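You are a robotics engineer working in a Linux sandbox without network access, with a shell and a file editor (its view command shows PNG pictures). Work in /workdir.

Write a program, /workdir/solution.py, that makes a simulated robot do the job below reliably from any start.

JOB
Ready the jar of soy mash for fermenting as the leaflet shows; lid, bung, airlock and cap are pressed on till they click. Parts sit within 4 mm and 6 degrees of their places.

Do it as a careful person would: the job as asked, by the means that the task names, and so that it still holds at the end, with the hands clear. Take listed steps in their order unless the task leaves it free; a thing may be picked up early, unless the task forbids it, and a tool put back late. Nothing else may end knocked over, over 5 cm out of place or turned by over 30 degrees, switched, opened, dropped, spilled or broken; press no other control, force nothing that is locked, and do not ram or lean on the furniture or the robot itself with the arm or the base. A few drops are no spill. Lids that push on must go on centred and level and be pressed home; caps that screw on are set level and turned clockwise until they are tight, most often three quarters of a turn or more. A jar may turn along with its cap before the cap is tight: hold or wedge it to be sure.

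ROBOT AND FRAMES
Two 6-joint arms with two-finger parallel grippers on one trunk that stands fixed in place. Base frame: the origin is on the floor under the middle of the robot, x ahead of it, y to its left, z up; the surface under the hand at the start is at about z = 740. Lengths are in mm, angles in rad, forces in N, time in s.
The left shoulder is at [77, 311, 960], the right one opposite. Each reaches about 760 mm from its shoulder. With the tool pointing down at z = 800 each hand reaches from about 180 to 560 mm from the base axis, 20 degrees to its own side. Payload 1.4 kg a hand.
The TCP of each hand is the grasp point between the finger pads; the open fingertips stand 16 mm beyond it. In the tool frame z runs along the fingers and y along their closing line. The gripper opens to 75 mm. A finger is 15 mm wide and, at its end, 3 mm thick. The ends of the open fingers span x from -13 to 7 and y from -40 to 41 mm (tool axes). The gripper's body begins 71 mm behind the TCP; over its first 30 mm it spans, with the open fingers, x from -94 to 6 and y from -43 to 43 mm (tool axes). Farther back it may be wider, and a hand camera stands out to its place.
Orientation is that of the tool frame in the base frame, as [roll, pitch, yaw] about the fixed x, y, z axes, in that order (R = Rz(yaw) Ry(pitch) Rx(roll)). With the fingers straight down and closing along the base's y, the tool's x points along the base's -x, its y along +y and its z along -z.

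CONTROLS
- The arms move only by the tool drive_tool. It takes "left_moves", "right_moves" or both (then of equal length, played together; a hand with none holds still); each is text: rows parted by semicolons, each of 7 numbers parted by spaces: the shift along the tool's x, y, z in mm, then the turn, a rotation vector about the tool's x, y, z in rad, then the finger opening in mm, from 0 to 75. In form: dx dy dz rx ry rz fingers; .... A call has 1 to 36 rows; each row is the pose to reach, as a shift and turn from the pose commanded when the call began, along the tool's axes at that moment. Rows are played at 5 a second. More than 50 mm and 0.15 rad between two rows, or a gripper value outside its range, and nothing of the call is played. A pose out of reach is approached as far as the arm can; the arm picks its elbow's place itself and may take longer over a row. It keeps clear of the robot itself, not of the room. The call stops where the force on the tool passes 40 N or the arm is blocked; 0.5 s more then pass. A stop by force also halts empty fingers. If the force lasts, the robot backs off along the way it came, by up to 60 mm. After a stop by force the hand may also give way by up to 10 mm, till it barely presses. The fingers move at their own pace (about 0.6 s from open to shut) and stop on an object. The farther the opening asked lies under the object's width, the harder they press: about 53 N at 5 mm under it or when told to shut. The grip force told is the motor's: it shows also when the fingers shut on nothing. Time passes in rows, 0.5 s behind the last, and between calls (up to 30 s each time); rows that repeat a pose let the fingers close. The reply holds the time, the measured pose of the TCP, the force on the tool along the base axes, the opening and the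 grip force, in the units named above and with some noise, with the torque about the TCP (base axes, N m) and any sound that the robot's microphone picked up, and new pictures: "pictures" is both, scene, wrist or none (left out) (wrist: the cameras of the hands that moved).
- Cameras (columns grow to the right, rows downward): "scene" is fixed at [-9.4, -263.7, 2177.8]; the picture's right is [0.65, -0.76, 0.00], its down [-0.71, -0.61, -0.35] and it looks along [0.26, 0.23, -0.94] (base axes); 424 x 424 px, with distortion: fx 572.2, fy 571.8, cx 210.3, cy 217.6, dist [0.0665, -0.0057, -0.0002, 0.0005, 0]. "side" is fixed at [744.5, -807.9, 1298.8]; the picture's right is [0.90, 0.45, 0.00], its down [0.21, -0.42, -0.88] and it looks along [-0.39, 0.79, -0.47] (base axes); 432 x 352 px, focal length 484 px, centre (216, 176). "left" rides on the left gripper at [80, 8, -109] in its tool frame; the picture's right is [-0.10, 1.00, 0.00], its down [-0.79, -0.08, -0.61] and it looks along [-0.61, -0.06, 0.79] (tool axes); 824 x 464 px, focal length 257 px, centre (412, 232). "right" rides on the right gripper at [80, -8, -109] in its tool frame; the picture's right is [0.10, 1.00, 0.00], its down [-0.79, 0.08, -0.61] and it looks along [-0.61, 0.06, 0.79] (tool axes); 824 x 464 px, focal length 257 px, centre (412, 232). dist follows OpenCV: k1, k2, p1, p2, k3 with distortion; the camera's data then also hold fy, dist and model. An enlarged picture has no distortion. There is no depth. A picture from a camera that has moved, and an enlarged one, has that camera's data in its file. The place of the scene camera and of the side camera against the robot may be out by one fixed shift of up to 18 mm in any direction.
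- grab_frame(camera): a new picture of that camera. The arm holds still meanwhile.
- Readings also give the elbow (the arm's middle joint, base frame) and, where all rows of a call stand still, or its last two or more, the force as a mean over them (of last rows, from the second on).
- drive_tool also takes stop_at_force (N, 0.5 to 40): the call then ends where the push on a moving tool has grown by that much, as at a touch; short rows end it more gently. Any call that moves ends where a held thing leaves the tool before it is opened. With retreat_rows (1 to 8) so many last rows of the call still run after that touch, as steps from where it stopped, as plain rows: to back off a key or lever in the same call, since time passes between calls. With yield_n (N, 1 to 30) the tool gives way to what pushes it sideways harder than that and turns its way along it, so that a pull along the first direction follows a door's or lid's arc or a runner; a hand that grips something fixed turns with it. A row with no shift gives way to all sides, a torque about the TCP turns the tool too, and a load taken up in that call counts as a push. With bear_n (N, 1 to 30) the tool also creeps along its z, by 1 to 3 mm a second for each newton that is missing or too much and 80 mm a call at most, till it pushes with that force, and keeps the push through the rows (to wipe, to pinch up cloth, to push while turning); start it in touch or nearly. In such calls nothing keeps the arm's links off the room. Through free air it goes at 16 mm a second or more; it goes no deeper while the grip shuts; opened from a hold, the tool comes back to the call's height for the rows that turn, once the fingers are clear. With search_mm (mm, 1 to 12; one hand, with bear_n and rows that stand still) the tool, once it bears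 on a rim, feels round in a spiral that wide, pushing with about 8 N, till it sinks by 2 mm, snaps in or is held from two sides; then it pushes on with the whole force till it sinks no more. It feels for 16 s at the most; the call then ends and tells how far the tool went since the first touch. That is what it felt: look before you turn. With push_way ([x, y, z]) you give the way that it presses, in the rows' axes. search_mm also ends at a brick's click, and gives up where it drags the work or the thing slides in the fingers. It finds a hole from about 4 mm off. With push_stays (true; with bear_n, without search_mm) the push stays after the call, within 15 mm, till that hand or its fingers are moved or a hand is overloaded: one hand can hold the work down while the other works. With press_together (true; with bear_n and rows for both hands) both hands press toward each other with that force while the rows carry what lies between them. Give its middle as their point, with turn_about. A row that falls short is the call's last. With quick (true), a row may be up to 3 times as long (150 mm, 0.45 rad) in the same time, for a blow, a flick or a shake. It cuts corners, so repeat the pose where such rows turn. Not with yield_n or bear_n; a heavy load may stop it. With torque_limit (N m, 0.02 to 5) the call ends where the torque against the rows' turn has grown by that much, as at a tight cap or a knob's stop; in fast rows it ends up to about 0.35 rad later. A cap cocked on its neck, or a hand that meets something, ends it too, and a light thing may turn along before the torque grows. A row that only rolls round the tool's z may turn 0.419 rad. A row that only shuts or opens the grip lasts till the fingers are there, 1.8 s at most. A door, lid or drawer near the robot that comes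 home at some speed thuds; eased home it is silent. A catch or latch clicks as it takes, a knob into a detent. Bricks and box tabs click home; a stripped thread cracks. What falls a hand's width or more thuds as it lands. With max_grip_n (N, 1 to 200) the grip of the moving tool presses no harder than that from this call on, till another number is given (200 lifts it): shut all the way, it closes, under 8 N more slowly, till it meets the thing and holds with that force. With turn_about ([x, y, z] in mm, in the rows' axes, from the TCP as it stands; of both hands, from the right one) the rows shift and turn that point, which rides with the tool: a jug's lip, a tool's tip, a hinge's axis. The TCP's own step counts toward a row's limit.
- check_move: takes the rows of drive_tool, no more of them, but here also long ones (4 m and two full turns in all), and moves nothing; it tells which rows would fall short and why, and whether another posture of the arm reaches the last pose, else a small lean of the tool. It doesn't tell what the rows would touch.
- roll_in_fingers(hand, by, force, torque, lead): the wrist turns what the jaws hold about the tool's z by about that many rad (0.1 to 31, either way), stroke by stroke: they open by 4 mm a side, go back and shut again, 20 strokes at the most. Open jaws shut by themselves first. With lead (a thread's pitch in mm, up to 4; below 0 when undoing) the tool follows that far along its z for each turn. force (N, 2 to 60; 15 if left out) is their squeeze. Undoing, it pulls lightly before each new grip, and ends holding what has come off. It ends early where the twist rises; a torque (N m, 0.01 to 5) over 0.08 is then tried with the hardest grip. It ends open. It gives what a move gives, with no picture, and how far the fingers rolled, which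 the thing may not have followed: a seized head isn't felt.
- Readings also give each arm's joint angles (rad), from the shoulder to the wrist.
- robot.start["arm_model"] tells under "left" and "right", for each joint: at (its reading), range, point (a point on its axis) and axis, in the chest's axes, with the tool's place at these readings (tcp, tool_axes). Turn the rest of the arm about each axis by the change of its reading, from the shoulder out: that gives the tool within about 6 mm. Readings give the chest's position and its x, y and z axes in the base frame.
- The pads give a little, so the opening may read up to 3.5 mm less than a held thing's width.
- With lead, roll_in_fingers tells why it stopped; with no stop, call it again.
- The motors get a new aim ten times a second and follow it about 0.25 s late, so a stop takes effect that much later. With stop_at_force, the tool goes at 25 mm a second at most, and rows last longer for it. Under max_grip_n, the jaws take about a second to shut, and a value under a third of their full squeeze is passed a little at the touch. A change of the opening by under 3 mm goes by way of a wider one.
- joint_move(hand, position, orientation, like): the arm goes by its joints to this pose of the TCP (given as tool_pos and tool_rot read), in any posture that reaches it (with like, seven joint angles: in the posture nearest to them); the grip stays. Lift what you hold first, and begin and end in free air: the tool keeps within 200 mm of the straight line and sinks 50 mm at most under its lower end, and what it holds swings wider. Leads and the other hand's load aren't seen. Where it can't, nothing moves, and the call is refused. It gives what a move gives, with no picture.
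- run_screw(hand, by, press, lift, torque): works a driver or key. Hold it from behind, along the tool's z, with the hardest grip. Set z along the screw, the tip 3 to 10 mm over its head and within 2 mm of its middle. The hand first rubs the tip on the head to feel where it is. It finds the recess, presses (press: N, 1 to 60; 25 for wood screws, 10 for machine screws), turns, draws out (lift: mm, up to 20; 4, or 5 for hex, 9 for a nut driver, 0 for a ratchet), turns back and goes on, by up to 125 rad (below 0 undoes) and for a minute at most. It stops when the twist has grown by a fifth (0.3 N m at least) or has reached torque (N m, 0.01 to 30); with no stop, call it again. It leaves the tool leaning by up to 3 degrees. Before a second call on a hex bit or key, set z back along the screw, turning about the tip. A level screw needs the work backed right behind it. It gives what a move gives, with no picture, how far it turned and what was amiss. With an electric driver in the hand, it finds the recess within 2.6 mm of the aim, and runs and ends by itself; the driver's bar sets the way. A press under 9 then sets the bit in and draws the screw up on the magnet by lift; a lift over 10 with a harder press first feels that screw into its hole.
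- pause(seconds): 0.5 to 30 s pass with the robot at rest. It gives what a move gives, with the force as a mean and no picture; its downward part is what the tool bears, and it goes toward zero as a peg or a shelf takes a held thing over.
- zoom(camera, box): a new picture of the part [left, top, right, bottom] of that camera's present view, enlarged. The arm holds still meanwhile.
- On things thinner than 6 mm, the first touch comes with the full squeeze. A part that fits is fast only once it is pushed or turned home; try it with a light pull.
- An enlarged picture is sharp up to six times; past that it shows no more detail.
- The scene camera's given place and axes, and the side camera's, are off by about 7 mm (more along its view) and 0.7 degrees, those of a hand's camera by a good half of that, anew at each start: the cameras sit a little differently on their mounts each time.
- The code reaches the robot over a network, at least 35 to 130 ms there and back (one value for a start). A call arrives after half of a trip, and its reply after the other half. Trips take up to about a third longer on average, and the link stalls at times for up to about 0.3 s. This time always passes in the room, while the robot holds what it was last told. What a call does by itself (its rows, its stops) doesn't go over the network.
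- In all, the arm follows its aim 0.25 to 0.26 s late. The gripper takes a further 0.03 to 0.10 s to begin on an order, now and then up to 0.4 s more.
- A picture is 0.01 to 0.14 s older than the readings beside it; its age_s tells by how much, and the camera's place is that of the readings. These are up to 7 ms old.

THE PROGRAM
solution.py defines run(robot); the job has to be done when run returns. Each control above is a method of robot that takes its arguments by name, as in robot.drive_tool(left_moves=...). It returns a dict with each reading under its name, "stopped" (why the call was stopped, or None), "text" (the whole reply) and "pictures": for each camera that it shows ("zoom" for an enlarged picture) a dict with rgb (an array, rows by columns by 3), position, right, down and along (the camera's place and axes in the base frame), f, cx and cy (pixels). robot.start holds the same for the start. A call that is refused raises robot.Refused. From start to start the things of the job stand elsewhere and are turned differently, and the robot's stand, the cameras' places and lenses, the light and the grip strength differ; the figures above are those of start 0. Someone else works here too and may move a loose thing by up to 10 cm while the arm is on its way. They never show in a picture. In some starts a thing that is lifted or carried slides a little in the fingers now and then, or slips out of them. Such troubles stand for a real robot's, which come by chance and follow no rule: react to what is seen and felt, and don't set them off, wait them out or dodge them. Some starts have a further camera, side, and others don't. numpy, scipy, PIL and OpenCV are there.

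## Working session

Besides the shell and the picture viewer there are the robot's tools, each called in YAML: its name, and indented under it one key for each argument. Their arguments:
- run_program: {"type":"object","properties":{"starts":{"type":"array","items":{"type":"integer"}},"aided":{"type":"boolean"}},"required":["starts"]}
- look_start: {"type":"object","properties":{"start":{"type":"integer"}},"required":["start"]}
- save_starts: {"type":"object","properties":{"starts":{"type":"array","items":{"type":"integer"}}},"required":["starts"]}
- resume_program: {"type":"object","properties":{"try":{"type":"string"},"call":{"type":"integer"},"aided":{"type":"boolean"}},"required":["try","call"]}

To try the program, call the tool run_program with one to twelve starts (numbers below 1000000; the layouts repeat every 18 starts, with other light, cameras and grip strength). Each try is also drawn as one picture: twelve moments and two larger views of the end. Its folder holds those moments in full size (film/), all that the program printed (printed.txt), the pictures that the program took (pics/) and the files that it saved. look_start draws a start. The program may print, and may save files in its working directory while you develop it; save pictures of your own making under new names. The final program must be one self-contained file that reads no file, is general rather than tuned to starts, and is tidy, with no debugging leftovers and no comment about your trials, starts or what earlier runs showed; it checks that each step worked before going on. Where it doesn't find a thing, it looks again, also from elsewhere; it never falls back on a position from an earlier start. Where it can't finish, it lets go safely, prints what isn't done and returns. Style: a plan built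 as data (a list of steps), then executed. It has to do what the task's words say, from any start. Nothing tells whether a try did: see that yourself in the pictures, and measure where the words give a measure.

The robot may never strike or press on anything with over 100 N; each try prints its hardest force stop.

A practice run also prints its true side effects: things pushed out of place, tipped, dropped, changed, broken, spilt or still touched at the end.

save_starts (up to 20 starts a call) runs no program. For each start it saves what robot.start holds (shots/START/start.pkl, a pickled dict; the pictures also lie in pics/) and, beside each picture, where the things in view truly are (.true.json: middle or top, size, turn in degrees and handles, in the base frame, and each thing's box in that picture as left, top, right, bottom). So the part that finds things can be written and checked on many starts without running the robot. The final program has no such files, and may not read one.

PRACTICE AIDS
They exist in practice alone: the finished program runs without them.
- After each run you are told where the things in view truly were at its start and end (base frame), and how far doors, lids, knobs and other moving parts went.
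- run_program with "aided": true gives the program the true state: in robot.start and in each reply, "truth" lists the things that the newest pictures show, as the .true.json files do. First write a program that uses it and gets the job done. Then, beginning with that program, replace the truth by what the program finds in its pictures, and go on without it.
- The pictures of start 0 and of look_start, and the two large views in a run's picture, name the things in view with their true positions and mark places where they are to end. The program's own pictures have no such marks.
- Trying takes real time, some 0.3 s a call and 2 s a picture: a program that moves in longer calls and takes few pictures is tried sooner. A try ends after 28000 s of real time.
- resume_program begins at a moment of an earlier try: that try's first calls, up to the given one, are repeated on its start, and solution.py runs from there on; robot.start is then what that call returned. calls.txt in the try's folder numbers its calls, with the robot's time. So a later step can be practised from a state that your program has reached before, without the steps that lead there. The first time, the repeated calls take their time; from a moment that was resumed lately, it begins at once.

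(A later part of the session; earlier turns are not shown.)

```bash
cd /workdir && cat src/60_bench.py
```

```text
# ---------------------------------------------------------------------------------- the bench

HOVER = 45
SLACK = 12.0  # how far from its last place a loose thing is looked for
SURPRISING = 30.0  # the squared distance, in standard deviations, from which a match belies a landmark
TOUCHING = -1000  # added to the margin of a way that would touch something


def raised(tool, height=HOVER):
    """A tool pose, lifted in the plane between its jaws."""
    jaws = tool.rotation[:, 1]
    return tool.moved(height * unit(UP - jaws * jaws[2]))


def clearance(cloud, tools, obstacles):
    """For each tool pose, the room that a cloud of points has to spare; farther from the fingertips it needs more."""
    points = np.array([tool.outward(cloud) for tool in tools])
    gaps = points[..., 2] - TABLE
    for body, pose in obstacles:
        gaps = np.minimum(gaps, body.distance(pose.inward(points)))
    return (gaps - 1 - 0.05 * np.maximum(16 - cloud[:, 2], 0)).min(1)


def wrist_clearance(arm, path, obstacles):
    return clearance(WRIST_MOTOR, [arm.chain.wrist(joints) for joints in path], obstacles)


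def route_margin(tools, gaps):
    """How much more room a way has than is wanted, which grows with the distance from its ends."""
    places = np.array([[tool.position, tool.at(-120)] for tool in tools])
    from_ends = length(places - places[[0, -1], None]).max(-1)
    wanted = gaps[[0, -1], None] + 0.15 * from_ends
    touches = (gaps < np.minimum(wanted[0], 0)) & (from_ends.min(0) > 12)
    return (gaps - wanted.min(0).clip(max=25)).min() + TOUCHING * touches.any()


def zoom_box(view, points, margin):
    """The part of a picture that holds some points and a margin in mm, enlarged six times at the most."""
    pixels = view.project(points)[0].clip(0, view.size)
    low, high = pixels.min(0), pixels.max(0)
    half = np.clip(((high - low + 2 * margin / view.grain(points.mean(0))) / view.size).max(), 1 / 6, 1) * view.size / 2
    middle = np.clip((low + high) / 2, half, view.size - half)
    return [round(float(value)) for value in (*(middle - half), *(middle + half))]


def seats_after(steps):
    """The jar and the parts that some steps put on it, with the heights of their feet over the table."""
    seats = {JAR: 0.0}
    for step in steps:
        if step.base in seats:
            seats[step.part] = seats[step.base] + step.seat
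    return seats


def catches(steps):
    return sum(step.press is not None for step in steps)


def stacked(seats):
    """The shape of some parts together."""
    return Shape(*[outline + [0, seat] for thing, seat in seats.items() if not thing.shape.clear for outline in thing.shape.outlines])


class Bench:
    """Knows where everything is, looks with the cameras and moves the arms clear of it all."""

    SEARCH_ORDER = [LID, PLATE, RING, *WEIGHTS, CAP, FLOAT, BUNG, HIGH_POST, LOW_POST, AIRLOCK, THERMOMETER]

    def __init__(self, robot):
        self.robot, self.ear = robot, Ear()
        self.arms = [Arm(robot, side, self.ear) for side in ("left", "right")]
        self.arms[0].partner, self.arms[1].partner = self.arms[::-1]
        self.scene = FixedRig(robot.start["pictures"]["scene"])
        self.calibration = Calibration([self.scene] + [arm.rig for arm in self.arms])
        self.overview, self.fixtures = None, []
        self.marks, self.done = {}, []
        self.tried = []  # the tool poses used in this step
        self.suspects = []  # things with places that a close look has not borne out

    def pose(self, thing):
        for arm in self.arms:
            if arm.load is thing:
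                return arm.tool * arm.load_seat
        return self.marks[thing].pose

    @property
    def assembly(self):
        return seats_after(self.done)

    def latched(self, steps):
        """Whether all the catches of some steps were heard to take, and none to pop loose since."""
        return self.ear.latches >= catches(steps)

    def stand(self, thing, position, doubt=2.0):
        """Gives a thing a new landmark, upright and at a well known height."""
        self.marks[thing] = Landmark(Pose(position), doubt, 0.7, 0.007)

    def shift_assembly(self, leader, shift):
        """Where the jar or a part on it was found to have moved, all the rest has gone along."""
        if leader in self.assembly and length(shift) > 4:
            for thing in [*self.assembly, SLEEVE]:
                if thing in self.marks and thing is not leader:
                    self.stand(thing, self.pose(thing).position + shift * [1, 1, 0], 4)

    def complete(self, step):
        self.stand(step.part, self.pose(step.part).position)
        self.record([*self.done, step])

    def take_back(self):
        """Counts the last step as not done."""
        self.record(self.done[:-1])
        self.ear.latches = catches(self.done)

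    def record(self, done):
        self.done, self.tried, self.suspects = done, [], []
        self.ear.clicked = self.ear.popped = False

    def obstacles(self, without=None):
        bulk = {JAR: GLASS, CAP: TOWER if CAP in self.assembly else CAP.shape}
        return TRUNK + self.fixtures + [(bulk.get(thing, thing.shape), self.pose(thing))
                                        for thing in self.marks if thing is not without]

    def screens(self, seen):
        """What can hide a thing. The sleeve is too faint to be measured through the glass."""
        return [(GLASS if (thing, seen) == (JAR, SLEEVE) else thing.shape, self.pose(thing))
                for thing in self.marks if thing is not seen and not thing.shape.clear]

    def adjust(self):
        self.calibration.adjust()
        self.fixtures = self.overview.boards() + self.overview.leaflets()

    def survey(self):
        """Takes the hands aside and finds everything anew from above, except for the jar if that is still in its place."""
        self.park()
        for arm in self.arms:
            self.move(arm, arm.parking if arm.load else arm.offside)
        self.overview = Survey(take_overview(self.robot, "scene", self.scene), self.arms)
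        self.overview.find_boards()
        kept = [arm.load for arm in self.arms] + [*self.assembly, SLEEVE] * self.jar_in_place()
        self.marks = {thing: mark for thing, mark in self.marks.items() if thing in kept}
        self.search(self.overview)

    def seek(self, thing):
        """Makes sure that a thing's place is known; if need be, the hands' cameras look down on the table for it."""
        for arm, lookout in [(arm, arm.lookouts[i]) for i in range(3) for arm in self.arms if not arm.load]:
            if thing not in self.marks:
                self.move(arm.partner, arm.partner.parking)
                self.move(arm, lookout)
                survey = Survey(take_overview(self.robot, arm.side, arm.rig, arm.posture), [arm.partner])
                survey.view.screens.append((Fingers(arm.width), arm.tool))
                for box, frame in self.overview.leaflets():
                    survey.strike_hull(frame.outward(box.corners).clip(max=[np.inf, np.inf, TABLE + 60]), 8)
                self.search(survey)
        if thing not in self.marks:
            self.suspects = []
            raise Setback(f"the {thing.name} is not to be seen")

    def jar_in_place(self):
        if not self.assembly.keys() <= self.marks.keys():
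            return False
        shapes = stacked(seats_after(self.done)), stacked(seats_after(PLAN[:len(self.done) + 1]))
        return any(match.quality > 0.55 for shape in shapes
                   for match in find_shape(self.overview.view, shape, self.pose(JAR), 5, 3, 0.01))

    def search(self, survey):
        """Finds the things whose places are not known in a picture from above."""
        for thing in self.marks:
            survey.strike(thing.shape, self.pose(thing))
        if JAR not in self.marks:
            self.find_loose(survey, LID, 0.8)  # first, as it looks much like the jar
            self.find_assembly(survey)
        if JAR in self.marks:
            survey.strike(GLASS, self.pose(JAR))
            self.find_sleeve(survey)
        for step in PLAN[len(self.done):][:1]:
            if step.base in self.marks:
                survey.strike(step.part.shape, Pose(self.pose(step.base).at(step.seat)))
        for thing in self.SEARCH_ORDER:
            if thing is RING:
                survey.find_leaflet()
            self.find_loose(survey, thing, 0.4 if survey is self.overview else 0.6)
        self.adjust()

    def enter(self, survey, thing, shape, mark, match):
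        self.marks[thing] = mark
        self.calibration.add(survey.view, mark, match)
        survey.strike(shape, match.pose)
        survey.view.screens.append((shape, mark.pose))

    def find_loose(self, survey, thing, least_quality):
        if thing in self.marks or thing in self.assembly:
            return
        doubted = [place for suspect, place in self.suspects if suspect is thing]
        match = survey.search(thing.shape, thing.colour.likeness(survey.tints), thing.rests, doubted=doubted)
        if match.quality >= least_quality:
            self.enter(survey, thing, thing.shape, self.overview.landmark(survey.view, thing.shape, match.pose, 25 * DEGREE), match)

    def find_assembly(self, survey):
        """Finds the jar with all that is on it."""
        shape = stacked(self.assembly)
        likeness = np.max([thing.colour.likeness(survey.tints) for thing in self.assembly if thing.shape.radius > 25], 0)
        match = survey.search(shape, likeness, [0], 0.02)
        if match is not NO_MATCH:
            jar = Pose(set_down(survey.view, shape, turned(shape, match.pose, UP), TABLE + shape.corners[:, 1].min()).position)
            for thing, seat in self.assembly.items():
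                self.stand(thing, jar.at(seat), 8)
            self.enter(survey, JAR, shape, Landmark(jar, 20, 0.5, 0.003), match)

    def find_sleeve(self, survey):
        jar = self.pose(JAR)
        match = NO_MATCH if SLEEVE in self.marks else survey.search_sleeve(jar)
        if match is not NO_MATCH:
            place = jar.position + SLEEVE_OFFSET * unit((match.pose.position - jar.position) * [1, 1, 0])
            self.enter(survey, SLEEVE, SLEEVE.shape, Landmark(Pose(place), 20, 0.5, 0.003), match)

    def frame(self, arm):
        """The geometry of the picture that a hand's camera would take now."""
        return View(self.robot.start["pictures"][arm.side], arm.rig, arm.posture)

    def photograph(self, arm, box):
        return View(self.robot.zoom(camera=arm.side, box=box)["pictures"]["zoom"], arm.rig, arm.posture)

    def calibrate(self):
        """Seats each hand's camera by its fingertips, and has it look over the table from several sides."""
        for arm in self.arms:
            eyes = []
            for lookout in arm.lookouts:
                self.move(arm, lookout)
                tips = arm.tool.outward(np.vstack([Fingers(arm.width).section(side, 0) for side in (1, -1)]))
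                eyes.append(find_fingertips(self.photograph(arm, zoom_box(self.frame(arm), tips, 20)), arm.tool, arm.width))
                arm.rig.rough_seat = Pose(np.median(eyes, 0), arm.rig.rough_seat.rotation)
                self.look(arm)
            self.move(arm, arm.parking)

    def look(self, arm, wanted=(), loose=False):
        """Measures all that a hand's camera shows around the wanted things; gives the quality of each sighting."""
        frame = self.frame(arm)
        box = [0, 0, *frame.size.tolist()]
        if wanted:
            doubt = max(self.calibration.uncertainty(frame, self.marks[thing]).diagonal()[:3].max() for thing in wanted) ** 0.5
            points = np.vstack([self.pose(thing).outward(thing.shape.skin) for thing in wanted])
            leeway = max(SLACK + 2 * abs(thing.shape.bulk - thing.shape.middle) for thing in wanted) if loose else 0
            box = zoom_box(frame, points, 3 + 3 * doubt + leeway)
        view = self.photograph(arm, box)
        hands = [(Fingers(hand.width), hand.tool) for hand in self.arms] + hand_screens(arm.partner.tool)
        found = {}
        for thing in sorted(self.marks, key=lambda thing: (thing not in wanted, -thing.shape.size)):
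            view.screens = hands + self.screens(thing)
            middle, skin = self.pose(thing).at(thing.shape.middle), self.pose(thing).outward(thing.shape.skin)
            if view.grain(middle) > thing.shape.size / 14 or view.shows(skin).mean() < (0.15 if thing in wanted else 0.5):
                continue
            match = self.sight_loose(view, thing) if loose and thing in wanted else self.sight(view, thing)
            if match.quality > (0.4 if thing in wanted else 0.55):
                self.calibration.add(view, self.marks[thing], match)
                found[thing] = match.quality
                if len(found) < 3 and not wanted:
                    self.adjust()
        view.rgb = None
        self.adjust()
        return found

    def matches(self, view, thing, slack=0.0):
        """The matches for a thing as far around its landmark as that is uncertain, and some slack more."""
        mark = self.marks[thing]
        covariance, ray = self.calibration.uncertainty(view, mark), unit(mark.pose.position - view.pose.position)
        spread = np.sqrt(covariance.diagonal())
        return find_shape(view, thing.shape, mark.pose, min(3 * spread[:3].max() + slack, 45),
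                          np.sqrt(ray @ covariance[:3, :3] @ ray) + slack / 4, np.median(spread[3:]) + slack / 400)

    def sight(self, view, thing):
        """The best match for a thing that agrees with its landmark."""
        rated = [(match, self.calibration.surprise(view, self.marks[thing], match)) for match in self.matches(view, thing)]
        rated = [(match.quality - surprise / 300, match) for match, surprise in rated if surprise < SURPRISING]
        return max(rated, key=lambda result: result[0], default=(0, NO_MATCH))[1]

    def best_own(self, view, thing, matches):
        """The best of some matches for a thing that does not lie on another known thing of much its size."""
        def mistaken(match):
            beyond = 2 * match.pose.outward(thing.shape.filling) - view.pose.position
            return any(body.hides(pose.inward(view.pose.position), pose.inward(beyond)).mean() > 0.8
                       for body, pose in self.screens(thing) if 0.75 < body.radius / thing.shape.radius < 1.2)

        return best_of([NO_MATCH, *itertools.filterfalse(mistaken, matches)])

    def sight_loose(self, view, thing):
        """The best match for a thing that may have shifted or tipped; if it has, it gets a new landmark."""
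        mark, shape = self.marks[thing], thing.shape
        match = self.best_own(view, thing, self.matches(view, thing, SLACK))
        grounded = shape.lowest(mark.pose)[2] < BOARD_TOP + 15
        if grounded and (match.quality < 0.8 or len(thing.rests) > 1):
            floor = self.overview.floor(view, shape, mark.pose)[0]
            rival = self.best_own(view, thing, find_resting(view, shape, mark.pose.at(shape.bulk), thing.rests, floor))
            match = rival if rival.quality > match.quality + 0.03 else match
        if 0.4 < match.quality < 0.7:
            match = self.best_own(view, thing, [match, *find_shape(view, shape, match.pose, 8, 6, 0.13)])
        shifted = mark not in self.calibration.landmarks or self.calibration.surprise(view, mark, match) > SURPRISING
        if match.quality < (0.6 if shifted else 0.5):
            return NO_MATCH
        if shifted:
            self.marks[thing] = (self.overview.landmark(view, shape, match.pose, 4 * DEGREE) if grounded
                                 else Landmark(match.pose, 20, 4, 0.25))
        return match

    def lift(self, arm, least):
        """Raises a hand straight up, until it and its load are clear of all things; an empty hand then opens."""
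        tools = [raised(arm.tool, min(height, HOVER)).moved(UP * max(height - HOVER, 0)) for height in range(least, 140, 5)]
        tools = list(itertools.takewhile(lambda tool: arm.reach(tool) is not None, tools)) or tools[:1]
        gaps = clearance(arm.cloud if arm.load else HAND_SWEEP, tools, self.obstacles(without=arm.load))
        arm.glide(tools[np.argmax(gaps.clip(max=15))], 6)
        if not arm.load and arm.opening < 75:
            arm.set_fingers(75)

    def route(self, arm, goal, joints):
        """The margin and the stations of the lowest way to a pose that keeps an arm and its load well clear."""
        other, cloud = arm.partner, arm.cloud
        obstacles, links = self.obstacles(without=arm.load), other.chain.links(other.true_joints)
        best, most = None, -np.inf
        for detour, level in itertools.product(([], [arm.chain.solve(arm.parking)]), TABLE + np.arange(0, 360, 40)):
            up, over = (arm.nearest(pose.moved(UP * max(level - pose.position[2], 0)), near)
                        for pose, near in ((arm.tool, arm.true_joints), (goal, joints)))
            legs = list(itertools.pairwise([arm.true_joints, up, *detour, over, joints]))
            path = np.vstack([np.linspace(start, end, int(length((end - start) * arm.LEVERS) / 12) + 2) for start, end in legs])
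            tools = [arm.chain.lay_out(between)[0] for between in path]
            gaps = (clearance(cloud, tools, obstacles), clearance(cloud, tools, [(HAND, other.tool)]),
                    wrist_clearance(arm, path, obstacles), np.array([arm.elbow_room(between, links) for between in path]))
            margin = min(route_margin(tools, some) for some in gaps)
            if margin > most + 1:
                best, most = [end for start, end in legs if abs(end - start).max() > 0.005], margin
            if most > -2:
                break
        return most, best

    def move(self, arm, goal, make_way=True):
        """Takes a hand to a pose; the other hand is parked if it is in the way."""
        joints = arm.chain.solve(goal)
        if joints is None:
            raise Setback(f"the {arm.side} arm cannot reach that far")
        if abs(joints - arm.true_joints).max() < 0.025:
            return
        margin, stations = self.route(arm, goal, joints)
        if margin < TOUCHING / 2 and make_way:
            self.move(arm.partner, arm.partner.parking, make_way=False)
            margin, stations = self.route(arm, goal, joints)
        if margin < TOUCHING / 2 and goal is not arm.parking:
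            raise Setback(f"the {arm.side} arm has no clear way")
        arm.travel(stations)

    def park(self):
        """Parks both hands, the higher one first unless the other is in its way."""
        lower, higher = sorted(self.arms, key=lambda arm: arm.tool.position[2])
        with contextlib.suppress(Setback):
            self.move(higher, higher.parking)
        for arm in lower, higher:
            self.move(arm, arm.parking)
```

```bash
cd /workdir && cat src/80_work.py src/90_run.py
```

```text
# ---------------------------------------------------------------------------------- the work

def take(bench, step):
    """Measures a part from close by and picks it up; gives the transfer that this begins."""
    part = step.part
    for _ in range(4):
        before = bench.pose(part)
        bench.suspects.append((part, before.at(part.shape.middle)))
        transfer = plan_transfer(bench, step)
        arm = transfer.arm
        bench.tried.append(transfer.pick)
        bench.move(arm.partner, arm.partner.parking)
        bench.move(arm, raised(transfer.pick))
        if part not in bench.look(arm, [part], loose=True):
            raise Setback(f"the {part.name} is not where it was")
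        bench.suspects.pop()
        change = misfit(before, bench.pose(part))
        if length(change[:3]) < 6 and length(change[3:]) < 6 * DEGREE:
            break
    tool, site = transfer.pick.carried(before, bench.pose(part)), transfer.hold.site
    arm.opening = site.width + GAPE
    arm.glide(raised(tool, 30))
    arm.glide(tool, 5)
    arm.settle(tool, GRIP_POINT, 1.0)
    if not arm.grips(site):
        raise Setback(f"the fingers missed the {part.name}")
    arm.load, arm.load_seat, arm.hold, arm.misses = part, arm.tool.inverse() * bench.pose(part), transfer.hold, 0
    lift_load(bench, arm)
    bench.ear.clicked = False
    return transfer


def lift_load(bench, arm):
    """Lifts the load clear of all things; one that does not come along is let go."""
    part = arm.load
    if not arm.comes_loose():
        release(bench, arm)
        raise Setback(f"the {part.name} is stuck")
    bench.lift(arm, 25)


def resume(bench, step):
    """The transfer that goes on with a part still in a hand. Any load that cannot be fitted, or made out, is laid down."""
    for arm in sorted(bench.arms, key=lambda arm: arm.load is step.part):
        if arm.load is step.part and arm.misses < 2:
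            for cost, tool in rate_places(bench, arm, step, [arm.hold]).values():
                return Transfer(cost, arm, arm.hold, arm.tool, tool)
        if arm.load:
            put_aside(bench, arm)
    return None


def fetch(bench, step):
    """Gets a part into a hold in which it can be fitted, by way of the table if need be."""
    for _ in range(4):
        transfer = resume(bench, step) or take(bench, step)
        if transfer.final:
            return transfer
        lay_down(bench, transfer.arm, transfer.place)
    raise Setback(f"the {step.part.name} cannot be brought into a good hold")


def release(bench, arm):
    """Lets go of the load, opening as far as there is room, and lifts the hand off it."""
    part, obstacles = arm.load, bench.obstacles(without=arm.load)
    bench.marks[part] = Landmark(bench.pose(part), 5, 5, 0.15)
    arm.load = None
    roomy = [gape for gape in (14, 20) if clearance(hand_cloud(arm.width + gape), [arm.tool], obstacles)[0] > 3]
    arm.set_fingers(arm.width + max(roomy, default=8))
    if arm.width < arm.opening - 4:
        raise Setback(f"the fingers do not open from the {part.name}")
    bench.lift(arm, 25)


def lay_down(bench, arm, tool):
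    bench.move(arm, raised(tool))
    arm.glide(tool, 5)
    release(bench, arm)


def put_aside(bench, arm):
    """Lays the load on bare table."""
    places = [place for pose in staging_poses(bench, arm, arm.load)
              for place in rate_holds(bench, arm, arm.load, pose, [arm.hold]).values()]
    if not places:
        raise Setback(f"there is no room for the {arm.load.name}")
    lay_down(bench, arm, min(places, key=lambda place: place[0])[1])


def watch(bench, arm, step, doubt):
    """Measures the held part and its base afresh with both hands' cameras; where these disagree, again and more widely."""
    expected, things = bench.pose(step.base).position, [step.base, step.part]
    for first, doubt, witnesses in (arm, doubt, 2), (arm.partner, doubt + 3, 2), (arm, doubt + 5, 1):
        bench.marks[step.part] = Landmark(bench.pose(step.part), doubt, doubt, 1.5 * DEGREE * doubt)
        bench.stand(step.base, expected, doubt)
        looks = [bench.look(hand, things) for hand in (first, first.partner)]
        quality = {thing: max(found.get(thing, 0) for found in looks) for thing in things}
        if min(quality.values()) > 0.6 and sum(step.part in found for found in looks) >= witnesses:
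            arm.load_seat = arm.tool.inverse() * bench.marks[step.part].pose
            return bench.shift_assembly(step.base, bench.pose(step.base).position - expected)
    missing = min(things, key=quality.get)
    if missing is step.base:
        del bench.marks[missing]
    else:
        arm.misses += 1
    raise Setback(f"the {missing.name} is not to be seen")


def tool_for(bench, arm, pose):
    """The tool pose that brings the load to a pose."""
    return arm.tool.carried(bench.pose(arm.load), pose)


def align(bench, arm, step):
    """Brings the held part upright and centred, just over the mouth of its base."""
    for tolerance in 0.6, 0.7, 0.8, 1.0, 1.2, 1.5, 2.0:
        goal = tool_for(bench, arm, over_base(bench, step, step.entry + 4))
        if length(goal.position - arm.tool.position) > 4:
            arm.glide(goal, 4)
        arm.settle(goal, arm.load_seat.position)
        watch(bench, arm, step, 1.5)
        miss = misfit(bench.pose(step.part), over_base(bench, step, step.entry + 4))
        if length(miss[:2]) < tolerance and -4 < miss[2] < 3 and length(miss[3:]) < 2.5 * DEGREE:
            return
    raise Setback(f"the {step.part.name} does not come into line")


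def lower(bench, arm, step):
    """Lowers the held part into its base and tells whether it went in.

    A part that is yet to be pressed or centred stops short of its seat; any other goes as deep as the fingers have room.
    """
    def depth():
        return over_base(bench, step, step.entry).position[2] - bench.pose(step.part).position[2]

    depths = step.depth + np.arange(1 if step.press or step.centred else step.slide + 1)
    tools = [tool_for(bench, arm, over_base(bench, step, height)) for height in step.entry - depths]
    gaps = clearance(hand_cloud(arm.width + 9), [tool.moved(-7 * UP) for tool in tools], bench.obstacles(without=step.part))
    last = max(np.cumprod(gaps > 0).sum() - 1, 0)
    for _ in range(3):
        if depths[last] - depth() > 10 and depth() > 2:
            arm.glide(tools[last], 3)
        elif depths[last] - depth() > 1.5:
            arm.dip(min(depths[last] - depth(), 8))
    return depth() > min(depths[last] / 2, depths[last] - 2.5)


def centre(bench, arm):
    """Brings the held part onto the jar's axis; a weight takes the plate along by its stem."""
    height = bench.pose(arm.load).position[2] - bench.pose(JAR).position[2]
    arm.settle(tool_for(bench, arm, Pose(bench.pose(JAR).at(height))), arm.load_seat.position, 0.5)


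def approach(bench, step, transfer):
    """Takes the working hand over the base of a step, and the other to where it can watch."""
    bench.tried.append(transfer.place)
    bench.move(transfer.arm, transfer.place.moved(UP * (step.depth + 25)))
    bench.move(transfer.arm.partner, watch_post(bench, step, transfer))


def insert(bench, step, transfer):
    """Carries the held part to its base, puts it in and lets go."""
    arm = transfer.arm
    approach(bench, step, transfer)
    watch(bench, arm, step, 5)
    arm.glide(tool_for(bench, arm, over_base(bench, step, step.entry + 14)))
    for _ in range(4):
        align(bench, arm, step)
        entered = lower(bench, arm, step)
        if entered and step.centred:
            centre(bench, arm)
        if entered or not arm.comes_loose():
            return release(bench, arm)
        arm.glide(tool_for(bench, arm, over_base(bench, step, step.entry + 10)), 4)
        watch(bench, arm, step, 3)
    raise Setback(f"the {step.part.name} does not go in")


def check(bench, arm, step, proud=0.0):
    """Measures whether a part sits in its place, or at most so far proud of it; a no is measured twice.

    A part that is not seen on its base at all is no longer among the known things.
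    """
    for hands, doubt in ((arm, arm.partner), 2.5), ((arm.partner, arm), 6):
        expected = over_base(bench, step, step.seat + proud / 3)
        bench.marks[step.part] = Landmark(expected, doubt, doubt + proud / 3, 1.5 * DEGREE * doubt)
        qualities = [bench.look(hand, [step.part, step.base]).get(step.part, 0) for hand in hands]
        miss = misfit(over_base(bench, step, step.seat), bench.pose(step.part))
        seen = (max(qualities) > 0.6 or min(qualities) > 0.5) and miss[2] > -4
        in_line = length(miss[:2]) < (3.5 if step.part is PLATE else 5)
        if seen and in_line and miss[2] < 3.5 + proud and length(miss[3:]) < (8 if proud else 5) * DEGREE:
            return True
    if not seen:
        del bench.marks[step.part]
    return False


def poise(bench, arm, step):
    """Brings a hand over a part, at a pitch at which it can press on it, unless it stands so."""
    press, seated = step.press, over_base(bench, step, step.seat)
    if abs(180 - arm.tool.tilt / DEGREE - press.pitches[0]) > 10:
        holds = [Hold(Site(press.height + 10, press.span), pitch * DEGREE) for pitch in press.pitches]
        hover = step.part.shape.height - press.height + 15
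        for _, tool in list(rate_holds(bench, arm, step.part, seated, holds, 0, hover).values())[:1]:
            bench.move(arm, raised(tool, hover))
            bench.look(arm, [step.part, step.base])


def touch(bench, arm, step):
    """Sets the fingertips on the middle of a part."""
    arm.set_fingers(step.press.span)
    for height, tolerance in (step.press.height + 9, 1.5), (step.press.height + 4, 1.0):
        over = arm.tool.moved(bench.pose(step.part).at(height) - arm.tool.outward(FINGERTIP))
        arm.glide(over, 4)
        arm.settle(over, FINGERTIP, tolerance)
    arm.dip(arm.tool.outward(FINGERTIP)[2] - over_base(bench, step, step.seat).at(step.press.height)[2])


def pinch(bench, arm, step, force):
    """Takes a part so lightly that the pads slip under little more than a force."""
    around = arm.tool.moved(bench.pose(step.part).at(step.press.height) - arm.tool.outward(GRIP_POINT))
    arm.glide(around, 5)
    arm.settle(around, GRIP_POINT, 0.8)
    arm.set_fingers(step.press.span)
    arm.set_fingers(0, 8, max_grip_n=force / 2)


def press_home(bench, arm, step):
    """Presses a part straight down, harder each time, until it clicks.

    A firm grip or a push off the middle could pry the bung loose at the moment when a part above it snaps in.
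    """
    poise(bench, arm, step)
    if not step.press.pinched:
        touch(bench, arm, step)
    for force in step.press.forces:
        if bench.latched([*bench.done, step]):
            break
        if step.press.pinched:
            pinch(bench, arm, step, force)
        with contextlib.suppress(Setback):
            arm.press(force)
        if step.press.pinched:
            arm.set_fingers(step.press.span)
    bench.lift(arm, 20)


def secure(bench, arm, step):
    """Tells whether a part that was let go is home: seen in its place, or heard to click when pressed there."""
    if not step.press:
        return check(bench, arm, step)
    if not bench.ear.clicked and check(bench, arm, step, step.entry - step.seat - 4.5):
        press_home(bench, arm, step)
    if bench.ear.clicked:
        bench.stand(step.part, over_base(bench, step, step.seat).position)
    return bench.latched([*bench.done, step]) if step.part is AIRLOCK else bench.ear.clicked


def inspect(bench, step):
    """Takes both hands to where they see the place of a part, and gives the one that could press on it."""
    bench.marks[step.part] = Landmark(over_base(bench, step, step.seat))
    places = [Transfer(cost, arm, hold, tool, tool) for arm in bench.arms
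              for hold, (cost, tool) in rate_places(bench, arm, step, possible_holds(step.part)).items()]
    if not places:
        raise Setback(f"the {step.base.name} is out of reach")
    transfer = min(places, key=lambda place: place.cost)
    approach(bench, step, transfer)
    return transfer.arm


def pull_apart(bench, holder):
    """Pulls with both hands along the axis of a load, harder and harder, and tells whether a catch gave way."""
    latches, axis = bench.ear.latches, bench.pose(holder.load).axis
    sides = (holder, holder.joints, axis), (holder.partner, holder.partner.joints, -axis)
    for force in 12 - abs(np.linspace(-10.5, 12, 16)):
        for arm, joints, way in sides:
            arm.send([joints + arm.bearing(joints, GRIP_POINT, force * way)] * 2)
            if bench.ear.latches < latches:
                return True
    return False


def unplug(bench, holder, step):
    """Tells whether the bung has come out of the lid with the held airlock; if so, the other hand pulls it off."""
    puller, in_lid = holder.partner, bench.marks[BUNG]
    pitch = length(swing(holder.meeting.axis, puller.meeting.axis)) - holder.hold.pitch
    hold = Hold(Site(np.interp(pitch / DEGREE, (90, 135), (5, 12)), 30), pitch)

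    def tool(back):
        return Pose(bench.pose(BUNG).at(hold.site.height), puller.meeting.rotation) * Pose(-GRIP_POINT - back * UP)

    bench.move(holder, holder.meeting)
    try:
        for part, height in (AIRLOCK, 0), (BUNG, -step.seat):
            bench.marks[part] = Landmark(bench.pose(AIRLOCK) * Pose(height * UP), 4, 4, 6 * DEGREE)
        bench.move(puller, tool(50))
        if max(bench.look(arm, [BUNG, AIRLOCK]).get(BUNG, 0) for arm in (holder, puller)) < 0.6:
            return False
        puller.opening = hold.site.width + 2 * GAPE
        puller.glide(tool(0), 5)
        puller.settle(tool(0), GRIP_POINT, 1.0)
        seat = puller.tool.inverse() * bench.pose(BUNG)
        if not (puller.grips(hold.site) and pull_apart(bench, holder)):
            puller.set_fingers(75)
            puller.glide(tool(50))
            raise Setback("the bung does not come off the airlock")
        puller.load, puller.load_seat, puller.hold, puller.misses = BUNG, seat, hold, 0
        return True
    finally:
        bench.marks[BUNG] = in_lid


def advance(bench, plan):
    """Does the next step of a plan. A part that is nowhere on the table may be in its place already.

    A bung that has popped loose clicks home only without the airlock, so its step is then taken back.
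    """
    step = plan[len(bench.done)]
    bench.seek(step.base)
    if step.part not in bench.marks and secure(bench, inspect(bench, step), step):
        return bench.complete(step)
    bench.seek(step.part)
    for _ in range(4):
        transfer = fetch(bench, step)
        if step.base is BUNG and bench.ear.popped and (unplug(bench, transfer.arm, step) or not bench.latched(bench.done)):
            return bench.take_back()
        insert(bench, step, transfer)
        if secure(bench, transfer.arm, step):
            return bench.complete(step)
        if step.part not in bench.marks:
            break
    raise Setback(f"the {step.part.name} does not stay in its place")


def withdraw(bench):
    """Frees the hands after a setback. A part that is still well held stays in its hand."""
    for arm in bench.arms:
        if arm.load and not arm.grips(arm.hold.site):
            del bench.marks[arm.load]
            arm.load = None
        if arm.load:
            lift_load(bench, arm)
            continue
        if arm.opening == 0:
            arm.set_fingers(arm.width + 8)
        with contextlib.suppress(Setback):
            bench.lift(arm, 10)
# ---------------------------------------------------------------------------------- the job

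TROUBLES = Setback, ValueError, ArithmeticError, cv2.error


def persist(bench, action, *arguments):
    """Tries an action until it works, and tells whether it did. Each new try starts from a fresh survey."""
    for setbacks in range(12):
        try:
            if setbacks:
                withdraw(bench)
                bench.survey()
            action(bench, *arguments)
            return True
        except (*TROUBLES, bench.robot.Refused) as trouble:
            print(f"Setback: {trouble}.")
    return False


def prepare(bench):
    if bench.overview is None:
        bench.survey()
    bench.calibrate()
    bench.seek(JAR)
    for step in PLAN:  # a part that is out of sight could be in the way
        with contextlib.suppress(Setback):
            bench.seek(step.part)


def finish(bench):
    """Lays down what a hand still holds, and takes both hands clear."""
    for arm in bench.arms:
        if arm.load:
            put_aside(bench, arm)
    bench.park()


def carry_out(bench, plan):
    for _ in range(2 * len(plan)):  # some steps may have to be done again
        if len(bench.done) == len(plan) or not persist(bench, advance, plan):
            return


def report(bench, cleared):
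    undone = [str(step) for step in PLAN[len(bench.done):]]
    if not bench.latched(bench.done):
        undone.append("press home a part that was heard to pop loose again")
    if not cleared:
        undone.append("take the hands clear")
    print("Not done: " + "; ".join(undone) + "." if undone else "The jar is ready.")


def run(robot):
    bench = Bench(robot)
    if persist(bench, prepare):
        carry_out(bench, PLAN)
    report(bench, persist(bench, finish))
```

```bash
cd /workdir && cat src/25_shapes.py src/70_planning.py; cat /tmp/c.py
```

```text
# ---------------------------------------------------------------------------------- the things and the plan

def tube(inner, outer, low, high):
    return [(inner, low), (outer, low), (outer, high), (inner, high)]


@dataclass
class Colour:
    """A colour against the table's: the logarithms of red to green, blue to green and brightness."""

    mean: tuple
    spread: tuple

    def likeness(self, tints):
        return (1 / (1 + (((tints - np.float32(self.mean)) / np.float32(self.spread)) ** 2).sum(-1) ** 2))


@dataclass
class Site:
    """Where the fingers take a part: at a height on its axis, or so far aside of it; and how wide it is there."""

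    height: float
    width: float
    aside: float = 0.0
    cost: float = 0.0


@dataclass(eq=False)
class Thing:
    """A thing on the table; rests lists the tilts, in degrees, at which it can lie there."""

    name: str
    shape: Shape
    colour: Colour
    weight: float = 0.0
    sites: tuple = ()
    rests: tuple = (0,)


@dataclass
class Press:
    """How a part is pressed till it clicks: at which height on it, with the fingers how far apart, and the forces to try."""

    height: float
    span: float
    forces: tuple
    pitches: tuple = (36, 42, 48)  # of the tool, in degrees, the best first
    pinched: bool = False  # between the pads, not under the fingertips


@dataclass
class Step:
    """Puts a part on the axis of its base. The heights are those of the part's foot over the base's foot."""

    part: Thing
    base: Thing
    entry: float  # where it could first touch
    seat: float  # where it is home
    slide: float = 0.0  # how far above its seat it may be let go
    press: Press = None  # for a part that clicks home
    centred: bool = False  # for a part that nothing but the hand centres in the jar

    def __str__(self):
        return f"fit the {self.part.name} to the {self.base.name}"

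    @property
    def depth(self):
        """How far the part must be led in."""
        return self.entry - self.seat - self.slide


CLOTH = Colour((0, 0, -0.05), (0.06, 0.06, 0.6))
WOOD = Colour((0.19, -0.14, 0.15), (0.14, 0.12, 0.4))
WHITE = Colour((0.14, 0.08, 0.3), (0.09, 0.09, 0.35))
PAPER = Colour((0.17, 0.05, 0.3), (0.12, 0.12, 0.4))
BROWN = Colour((0.5, -0.35, -0.6), (0.3, 0.25, 0.5))
GREY = Colour((0.155, 0.025, -0.03), (0.07, 0.06, 0.3))

JAR = Thing("jar", Shape(tube(53.2, 54, 63, 73), tube(0, 49.7, 4.5, 67.5)), Colour((0.38, -0.13, -0.4), (0.3, 0.25, 0.5)))
GLASS = Shape([(0, 0), (54, 0), (54, 100.5), (46.5, 100.5), (46.5, 120), (43, 120), (43, 67.5), (0, 67.5)])
TOWER = Shape(tube(0, 30, -70, 22))  # the room left round the capped airlock, which a light knock unlatches
SLEEVE = Thing("sleeve", Shape(tube(2.8, 8, 10, 75.5)), Colour((0.1, 0.05, 0.1), (0.15, 0.12, 0.6)))
SLEEVE_OFFSET = 79.2
LOW_POST = Thing("low post", Shape(tube(5, 12, 0, 20)), BROWN)
HIGH_POST = Thing("high post", Shape(tube(3, 10, 0, 40)), BROWN)
PLATE = Thing("pressing plate", Shape([(0, 0), (39.5, 0), (41.5, 2), (41.5, 5), (6, 5), (6, 46), (5, 47), (0, 47)]),
              WHITE, 0.36, (Site(39, 12), Site(44, 12, cost=3)))
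WEIGHTS = [Thing(name, Shape([(6.9, 0), (27, 0), (27, 16), (7.9, 16), (6.9, 15)]), GREY, 0.77, (Site(15, 54),))
           for name in ("first weight", "second weight")]
RING = Thing("sealing ring", Shape([(49, 0), (53.8, 0), (53.8, 9), (48, 9), (48, 1)]),
             Colour((0.75, -0.53, -0.4), (0.3, 0.22, 0.5)), 0.2, (Site(11.5, 6, 51), Site(11.5, 6, -51)))
LID = Thing("lid", Shape([(10.3, 10), (47.5, 10), (47.5, 0), (52.5, 0), (52.5, 14), (25, 14), (25, 30), (11.1, 30), (10.3, 29.2)]),
            WHITE, 0.85, (Site(25, 50),))
BUNG = Thing("bung", Shape([(4.9, 0), (9.2, 0), (10, 0.8), (10, 11), (15, 11), (15, 22), (5.5, 22), (4.9, 21.4)]),
             Colour((0.14, 0.08, -1.4), (0.15, 0.15, 0.7)), 0.1, (Site(21.5, 30), Site(17, 30, cost=1)), (0, 90, 180))
AIRLOCK = Thing("airlock", Shape([(0, 0), (3.35, 0), (4.55, 1.2), (4.55, 20.6), (17, 20.6), (17, 66), (14, 66), (14, 24), (0, 24)],
                                 clear=True),
                Colour((0.07, 0.09, -0.08), (0.09, 0.07, 0.35)), 0.18, (Site(50, 34), Site(42, 34, cost=1)), (0, 90, 180))
FLOAT = Thing("float", Shape([(0, 0), (11, 0), (11, 27), (10, 28), (0, 28)]),
              Colour((-0.55, -0.4, -0.1), (0.38, 0.25, 0.6)), 0.05, (Site(25, 22), Site(17, 22, cost=1)), (0, 90))
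CAP = Thing("cap", Shape([(0, 10), (17.5, 10), (17.5, 0), (21, 0), (21, 13), (20, 14), (0, 14)]),
            Colour((1.15, -0.08, -0.9), (0.55, 0.25, 0.7)), 0.1, (Site(11.5, 42), Site(7, 42, cost=1)), (0, 90, 180))
THERMOMETER = Thing("thermometer", Shape([(0, 0), (1, 0), (2.5, 3.5), (2.5, 54), (15, 54), (16, 55), (16, 66.2), (15, 67.2), (0, 67.2)]),
                    Colour((0.14, 0.05, -0.1), (0.09, 0.1, 0.9)), 0.25, (Site(60.5, 32), Site(40, 5, cost=2), Site(28, 5, cost=3)), (76, 90, 180))

LEVEL = (85, 78, 70, 60, 50)  # a level tool presses with the least push to the side
PLAN = [
    Step(PLATE, JAR, entry=120, seat=65.5, slide=6, centred=True),
    Step(WEIGHTS[0], PLATE, entry=47, seat=5, slide=28, centred=True),
    Step(WEIGHTS[1], PLATE, entry=47, seat=21, slide=16, centred=True),
    Step(RING, JAR, entry=120, seat=100.5, slide=19),
    Step(LID, JAR, entry=120, seat=110, slide=2, press=Press(30, 30, (11, 16, 20, 24))),
    Step(BUNG, LID, entry=30, seat=20, slide=4, press=Press(22, 16, (4, 7, 11, 16))),
    Step(AIRLOCK, BUNG, entry=22, seat=2, slide=8, press=Press(25, 48, (3.5, 4.5, 6), LEVEL, pinched=True)),
    Step(FLOAT, AIRLOCK, entry=66, seat=30, slide=30),
    Step(CAP, AIRLOCK, entry=66, seat=56, slide=5, press=Press(14, 0, (2.5, 4, 6, 9), LEVEL)),
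    Step(THERMOMETER, SLEEVE, entry=75.5, seat=21.5, slide=36),
]
# ---------------------------------------------------------------------------------- planning

GAPE = 10.0  # by how much the fingers stand wider than a part, before they take it
AWKWARD = 12.0  # the cost from which it may pay to lay a part down and take it anew


@dataclass(frozen=True, eq=False)
class Hold:
    """A way to hold a part: at a site, with the tool pitched against the part's axis and drawn back by so much."""

    site: Site
    pitch: float
    back: float = 0.0

    def tool(self, pose, spin):
        rotation = pose.rotation @ tool_rotation(spin, self.pitch)
        return Pose(pose.at(self.site.height) + rotation @ ([0, self.site.aside, -self.back] - GRIP_POINT), rotation)


@dataclass
class Transfer:
    """Which arm takes a part how, and the tool's poses where it picks it up and lets it go."""

    cost: float
    arm: Arm
    hold: Hold
    pick: Pose
    place: Pose
    final: bool = True


def possible_holds(part, back=0.0):
    """The holds in which only the pads touch the part; more of them at the pitches that reach farthest over the table."""
    holds = [Hold(site, pitch * DEGREE, back) for site in part.sites for pitch in (*range(-180, 180, 6), 50, 52, 56, 58)]
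    lifted = Pose(UP * 1000)
    return [hold for hold in holds
            if clearance(hand_cloud(hold.site.width + GAPE), [hold.tool(lifted, 0.0)], [(part.shape, lifted)])[0] > 0]


def likeness(tool, other):
    """One for the same tool pose, fading within some 40 mm and 20 degrees."""
    return np.exp(8 * ((tool.rotation * other.rotation).sum() - 3) - (length(tool.position - other.position) / 40) ** 2)


def rate_holds(bench, arm, part, pose, holds, gape=GAPE, hover=HOVER):
    """For each hold that can be had with a part at a pose: its cost and the tool's pose, at the best spin."""
    spins = np.arctan2(pose.axis[1], pose.axis[0]) + all_round(30)
    obstacles = [(body, frame) for body, frame in bench.obstacles(without=part)
                 if length(frame.position - pose.position) < 280 + body.size]
    rated = {}
    for hold in holds:
        tools, postures, costs = [], [], []
        for tool in (hold.tool(pose, spin) for spin in spins):
            if tool.axis[2] > -0.03 or abs(tool.rotation[2, 1]) > 0.45:
                continue
            joints = arm.reach(tool)
            above = None if joints is None else arm.reach(raised(tool, hover))
            if above is not None:
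                spare = np.minimum(arm.chain.spare(joints), arm.chain.spare(above)).clip(0.05)
                tools += tool, raised(tool, 20)
                postures += joints, above
                costs.append(((0.15 / spare) ** 2).sum() + 0.4 * (joints[4] - np.pi / 2) ** 2 + 0.2 * joints[5] ** 2
                             + (tool.rotation[2, 1] / 0.3) ** 2 + (min(tool.position[1] * arm.outward - 50, 0) / 120) ** 2
                             + 2 * sum(likeness(tool, tried) for tried in bench.tried))
        if tools:
            gaps = np.minimum(clearance(hand_cloud(hold.site.width + gape), tools, obstacles),
                              wrist_clearance(arm, postures, obstacles)).reshape(-1, 2).min(1)
            costs = np.where(gaps > 0, costs + 4 / (2 + abs(gaps)), np.inf)
            if np.isfinite(costs.min()):
                rated[hold] = costs.min(), tools[2 * costs.argmin()]
    return rated


def over_base(bench, step, height):
    """The upright pose of a step's part over the mouth of its base, with its foot at a height."""
    return Pose(bench.pose(step.base).at(step.entry) + UP * (height - step.entry))


def staging_poses(bench, arm, part):
    """Poses in which a part could be laid down on bare table, to be taken anew."""
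    obstacles = bench.obstacles(without=part)
    places = [np.array([x, y * arm.outward, TABLE]) for x in (280, 330, 380, 430) for y in range(0, 480, 40)]
    room = [min(body.distance(frame.inward(place + 8 * UP + 55 * heading(all_round(12)))).min()
                for body, frame in obstacles) for place in places]
    places = [place for place, gap in zip(places, room) if gap > 25]
    places.sort(key=lambda place: length(place - [340, 330 * arm.outward, TABLE]))
    return [resting(part.shape, place, axis, TABLE + 1) for place in places[:12:3] for axis in tilted_axes(part.rests, 12)]


def rate_places(bench, arm, step, holds):
    """For each hold in which an arm can do a step: its cost and the tool's pose where the part may be let go."""
    rated = rate_holds(bench, arm, step.part, over_base(bench, step, step.seat + step.slide), holds, 6, step.depth + 35)
    return {hold: (cost + hold.site.cost + ((hold.pitch - 0.6) / 0.35) ** 2, tool) for hold, (cost, tool) in rated.items()}


def possible_transfers(bench, step, holds):
    """The ways to bring a part to its place; if no one hold serves well at both ends, also to a better pose on the table."""
    part = step.part
    places = {arm: rate_places(bench, arm, step, holds) for arm in bench.arms}
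    transfers = [Transfer(cost + places[arm][hold][0], arm, hold, tool, places[arm][hold][1]) for arm in bench.arms
                 for hold, (cost, tool) in rate_holds(bench, arm, part, bench.pose(part), places[arm]).items()]
    for arm in bench.arms if all(transfer.cost > AWKWARD for transfer in transfers) else []:
        picks = rate_holds(bench, arm, part, bench.pose(part), holds)
        for pose in staging_poses(bench, arm, part) if picks else []:
            onward = [cost + places[heir][hold][0] for heir in bench.arms
                      for hold, (cost, _) in rate_holds(bench, heir, part, pose, places[heir]).items()]
            for hold, (cost, tool) in (rate_holds(bench, arm, part, pose, picks) if onward else {}).items():
                cost += picks[hold][0] + min(onward) + AWKWARD / 2
                transfers.append(Transfer(cost, arm, hold, picks[hold][1], tool, final=False))
    return transfers


def plan_transfer(bench, step):
    """The best transfer for a step. Where room is short, the part is taken with the very tips of the fingers."""
    for back in 0.0, 3.5:
        transfers = possible_transfers(bench, step, possible_holds(step.part, back))
        if transfers:
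            return min(transfers, key=lambda transfer: transfer.cost)
    raise Setback(f"the {step.part.name} cannot be taken as it lies")


def share_seen(eye, points, screens):
    return 1 - np.any([body.hides(pose.inward(eye), pose.inward(points)) for body, pose in screens], 0).mean()


def watch_post(bench, step, transfer):
    """A pose for the free hand from which it sees the part meet its base, across the working hand's view."""
    worker, watcher, part, base = transfer.arm, transfer.arm.partner, step.part.shape, step.base.shape
    held, working = over_base(bench, step, step.entry + 3), transfer.place.moved(UP * (step.depth + 3))
    screens = [(body, pose) for body, pose in bench.screens(step.base) if body is not part]
    screens += hand_screens(working) + [(Fingers(transfer.hold.site.width), working)]
    sights = [(held.outward(part.skin), screens)] + [
        (bench.pose(step.base).outward(base.skin[base.skin[:, 2] >= share * base.height]), screens + [(part, held)])
        for share in (0, 0.7)]
    passed = transfer.place, working, worker.tool, raised(working)
    obstacles = bench.obstacles() + [(HAND, tool) for tool in passed]
    links = np.vstack([worker.chain.links(worker.nearest(tool, worker.true_joints)) for tool in passed])
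    own_view = unit(held.position - (working * worker.rig.seat).position)
    posts = []
    for azimuth, elevation, distance in itertools.product(np.arange(-130, 31, 10) * DEGREE * watcher.outward,
                                                          np.array([18, 28, 38, 50]) * DEGREE, (300, 360)):
        view = heading(azimuth) * np.cos(elevation) - UP * np.sin(elevation)
        eye, rotation = held.position - distance * view, tool_rotation(azimuth, 58 * DEGREE - elevation)
        tool = Pose(eye - rotation @ watcher.rig.seat.position, rotation)
        joints = watcher.reach(tool)
        if joints is None or min(clearance(hand_cloud(75), [tool], obstacles)[0], watcher.elbow_room(joints, links)) < 20:
            continue
        seen = np.prod([0.05 + share_seen(eye, points, hiding) for points, hiding in sights])
        effort = distance / 2000 + length(tool.position - watcher.tool.position) / 5000
        posts.append((seen * length(np.cross(own_view, view)) * np.cos(elevation) * np.exp(-2 * effort), tool))
    if not posts:
        raise Setback(f"there is no place from which to watch the {step.base.name}")
    return most_promising(posts, 1)[0]
from fake import *
from lv import lview,screens
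b=load('078_start247/ck7.pkl');v,E=lview('078_start247',72);e=E['float'];v.screens=screens(e);g=e['guess']
for M in find_shape(v,FLOAT.shape,g,20,5,0.03),find_resting(v,FLOAT.shape,g.at(14),FLOAT.rests,750):
    for m in best_of(M),b.best_own(v,FLOAT,M): print(round(m.quality,2),m.pose.position-g.position,m.pose.axis)
```

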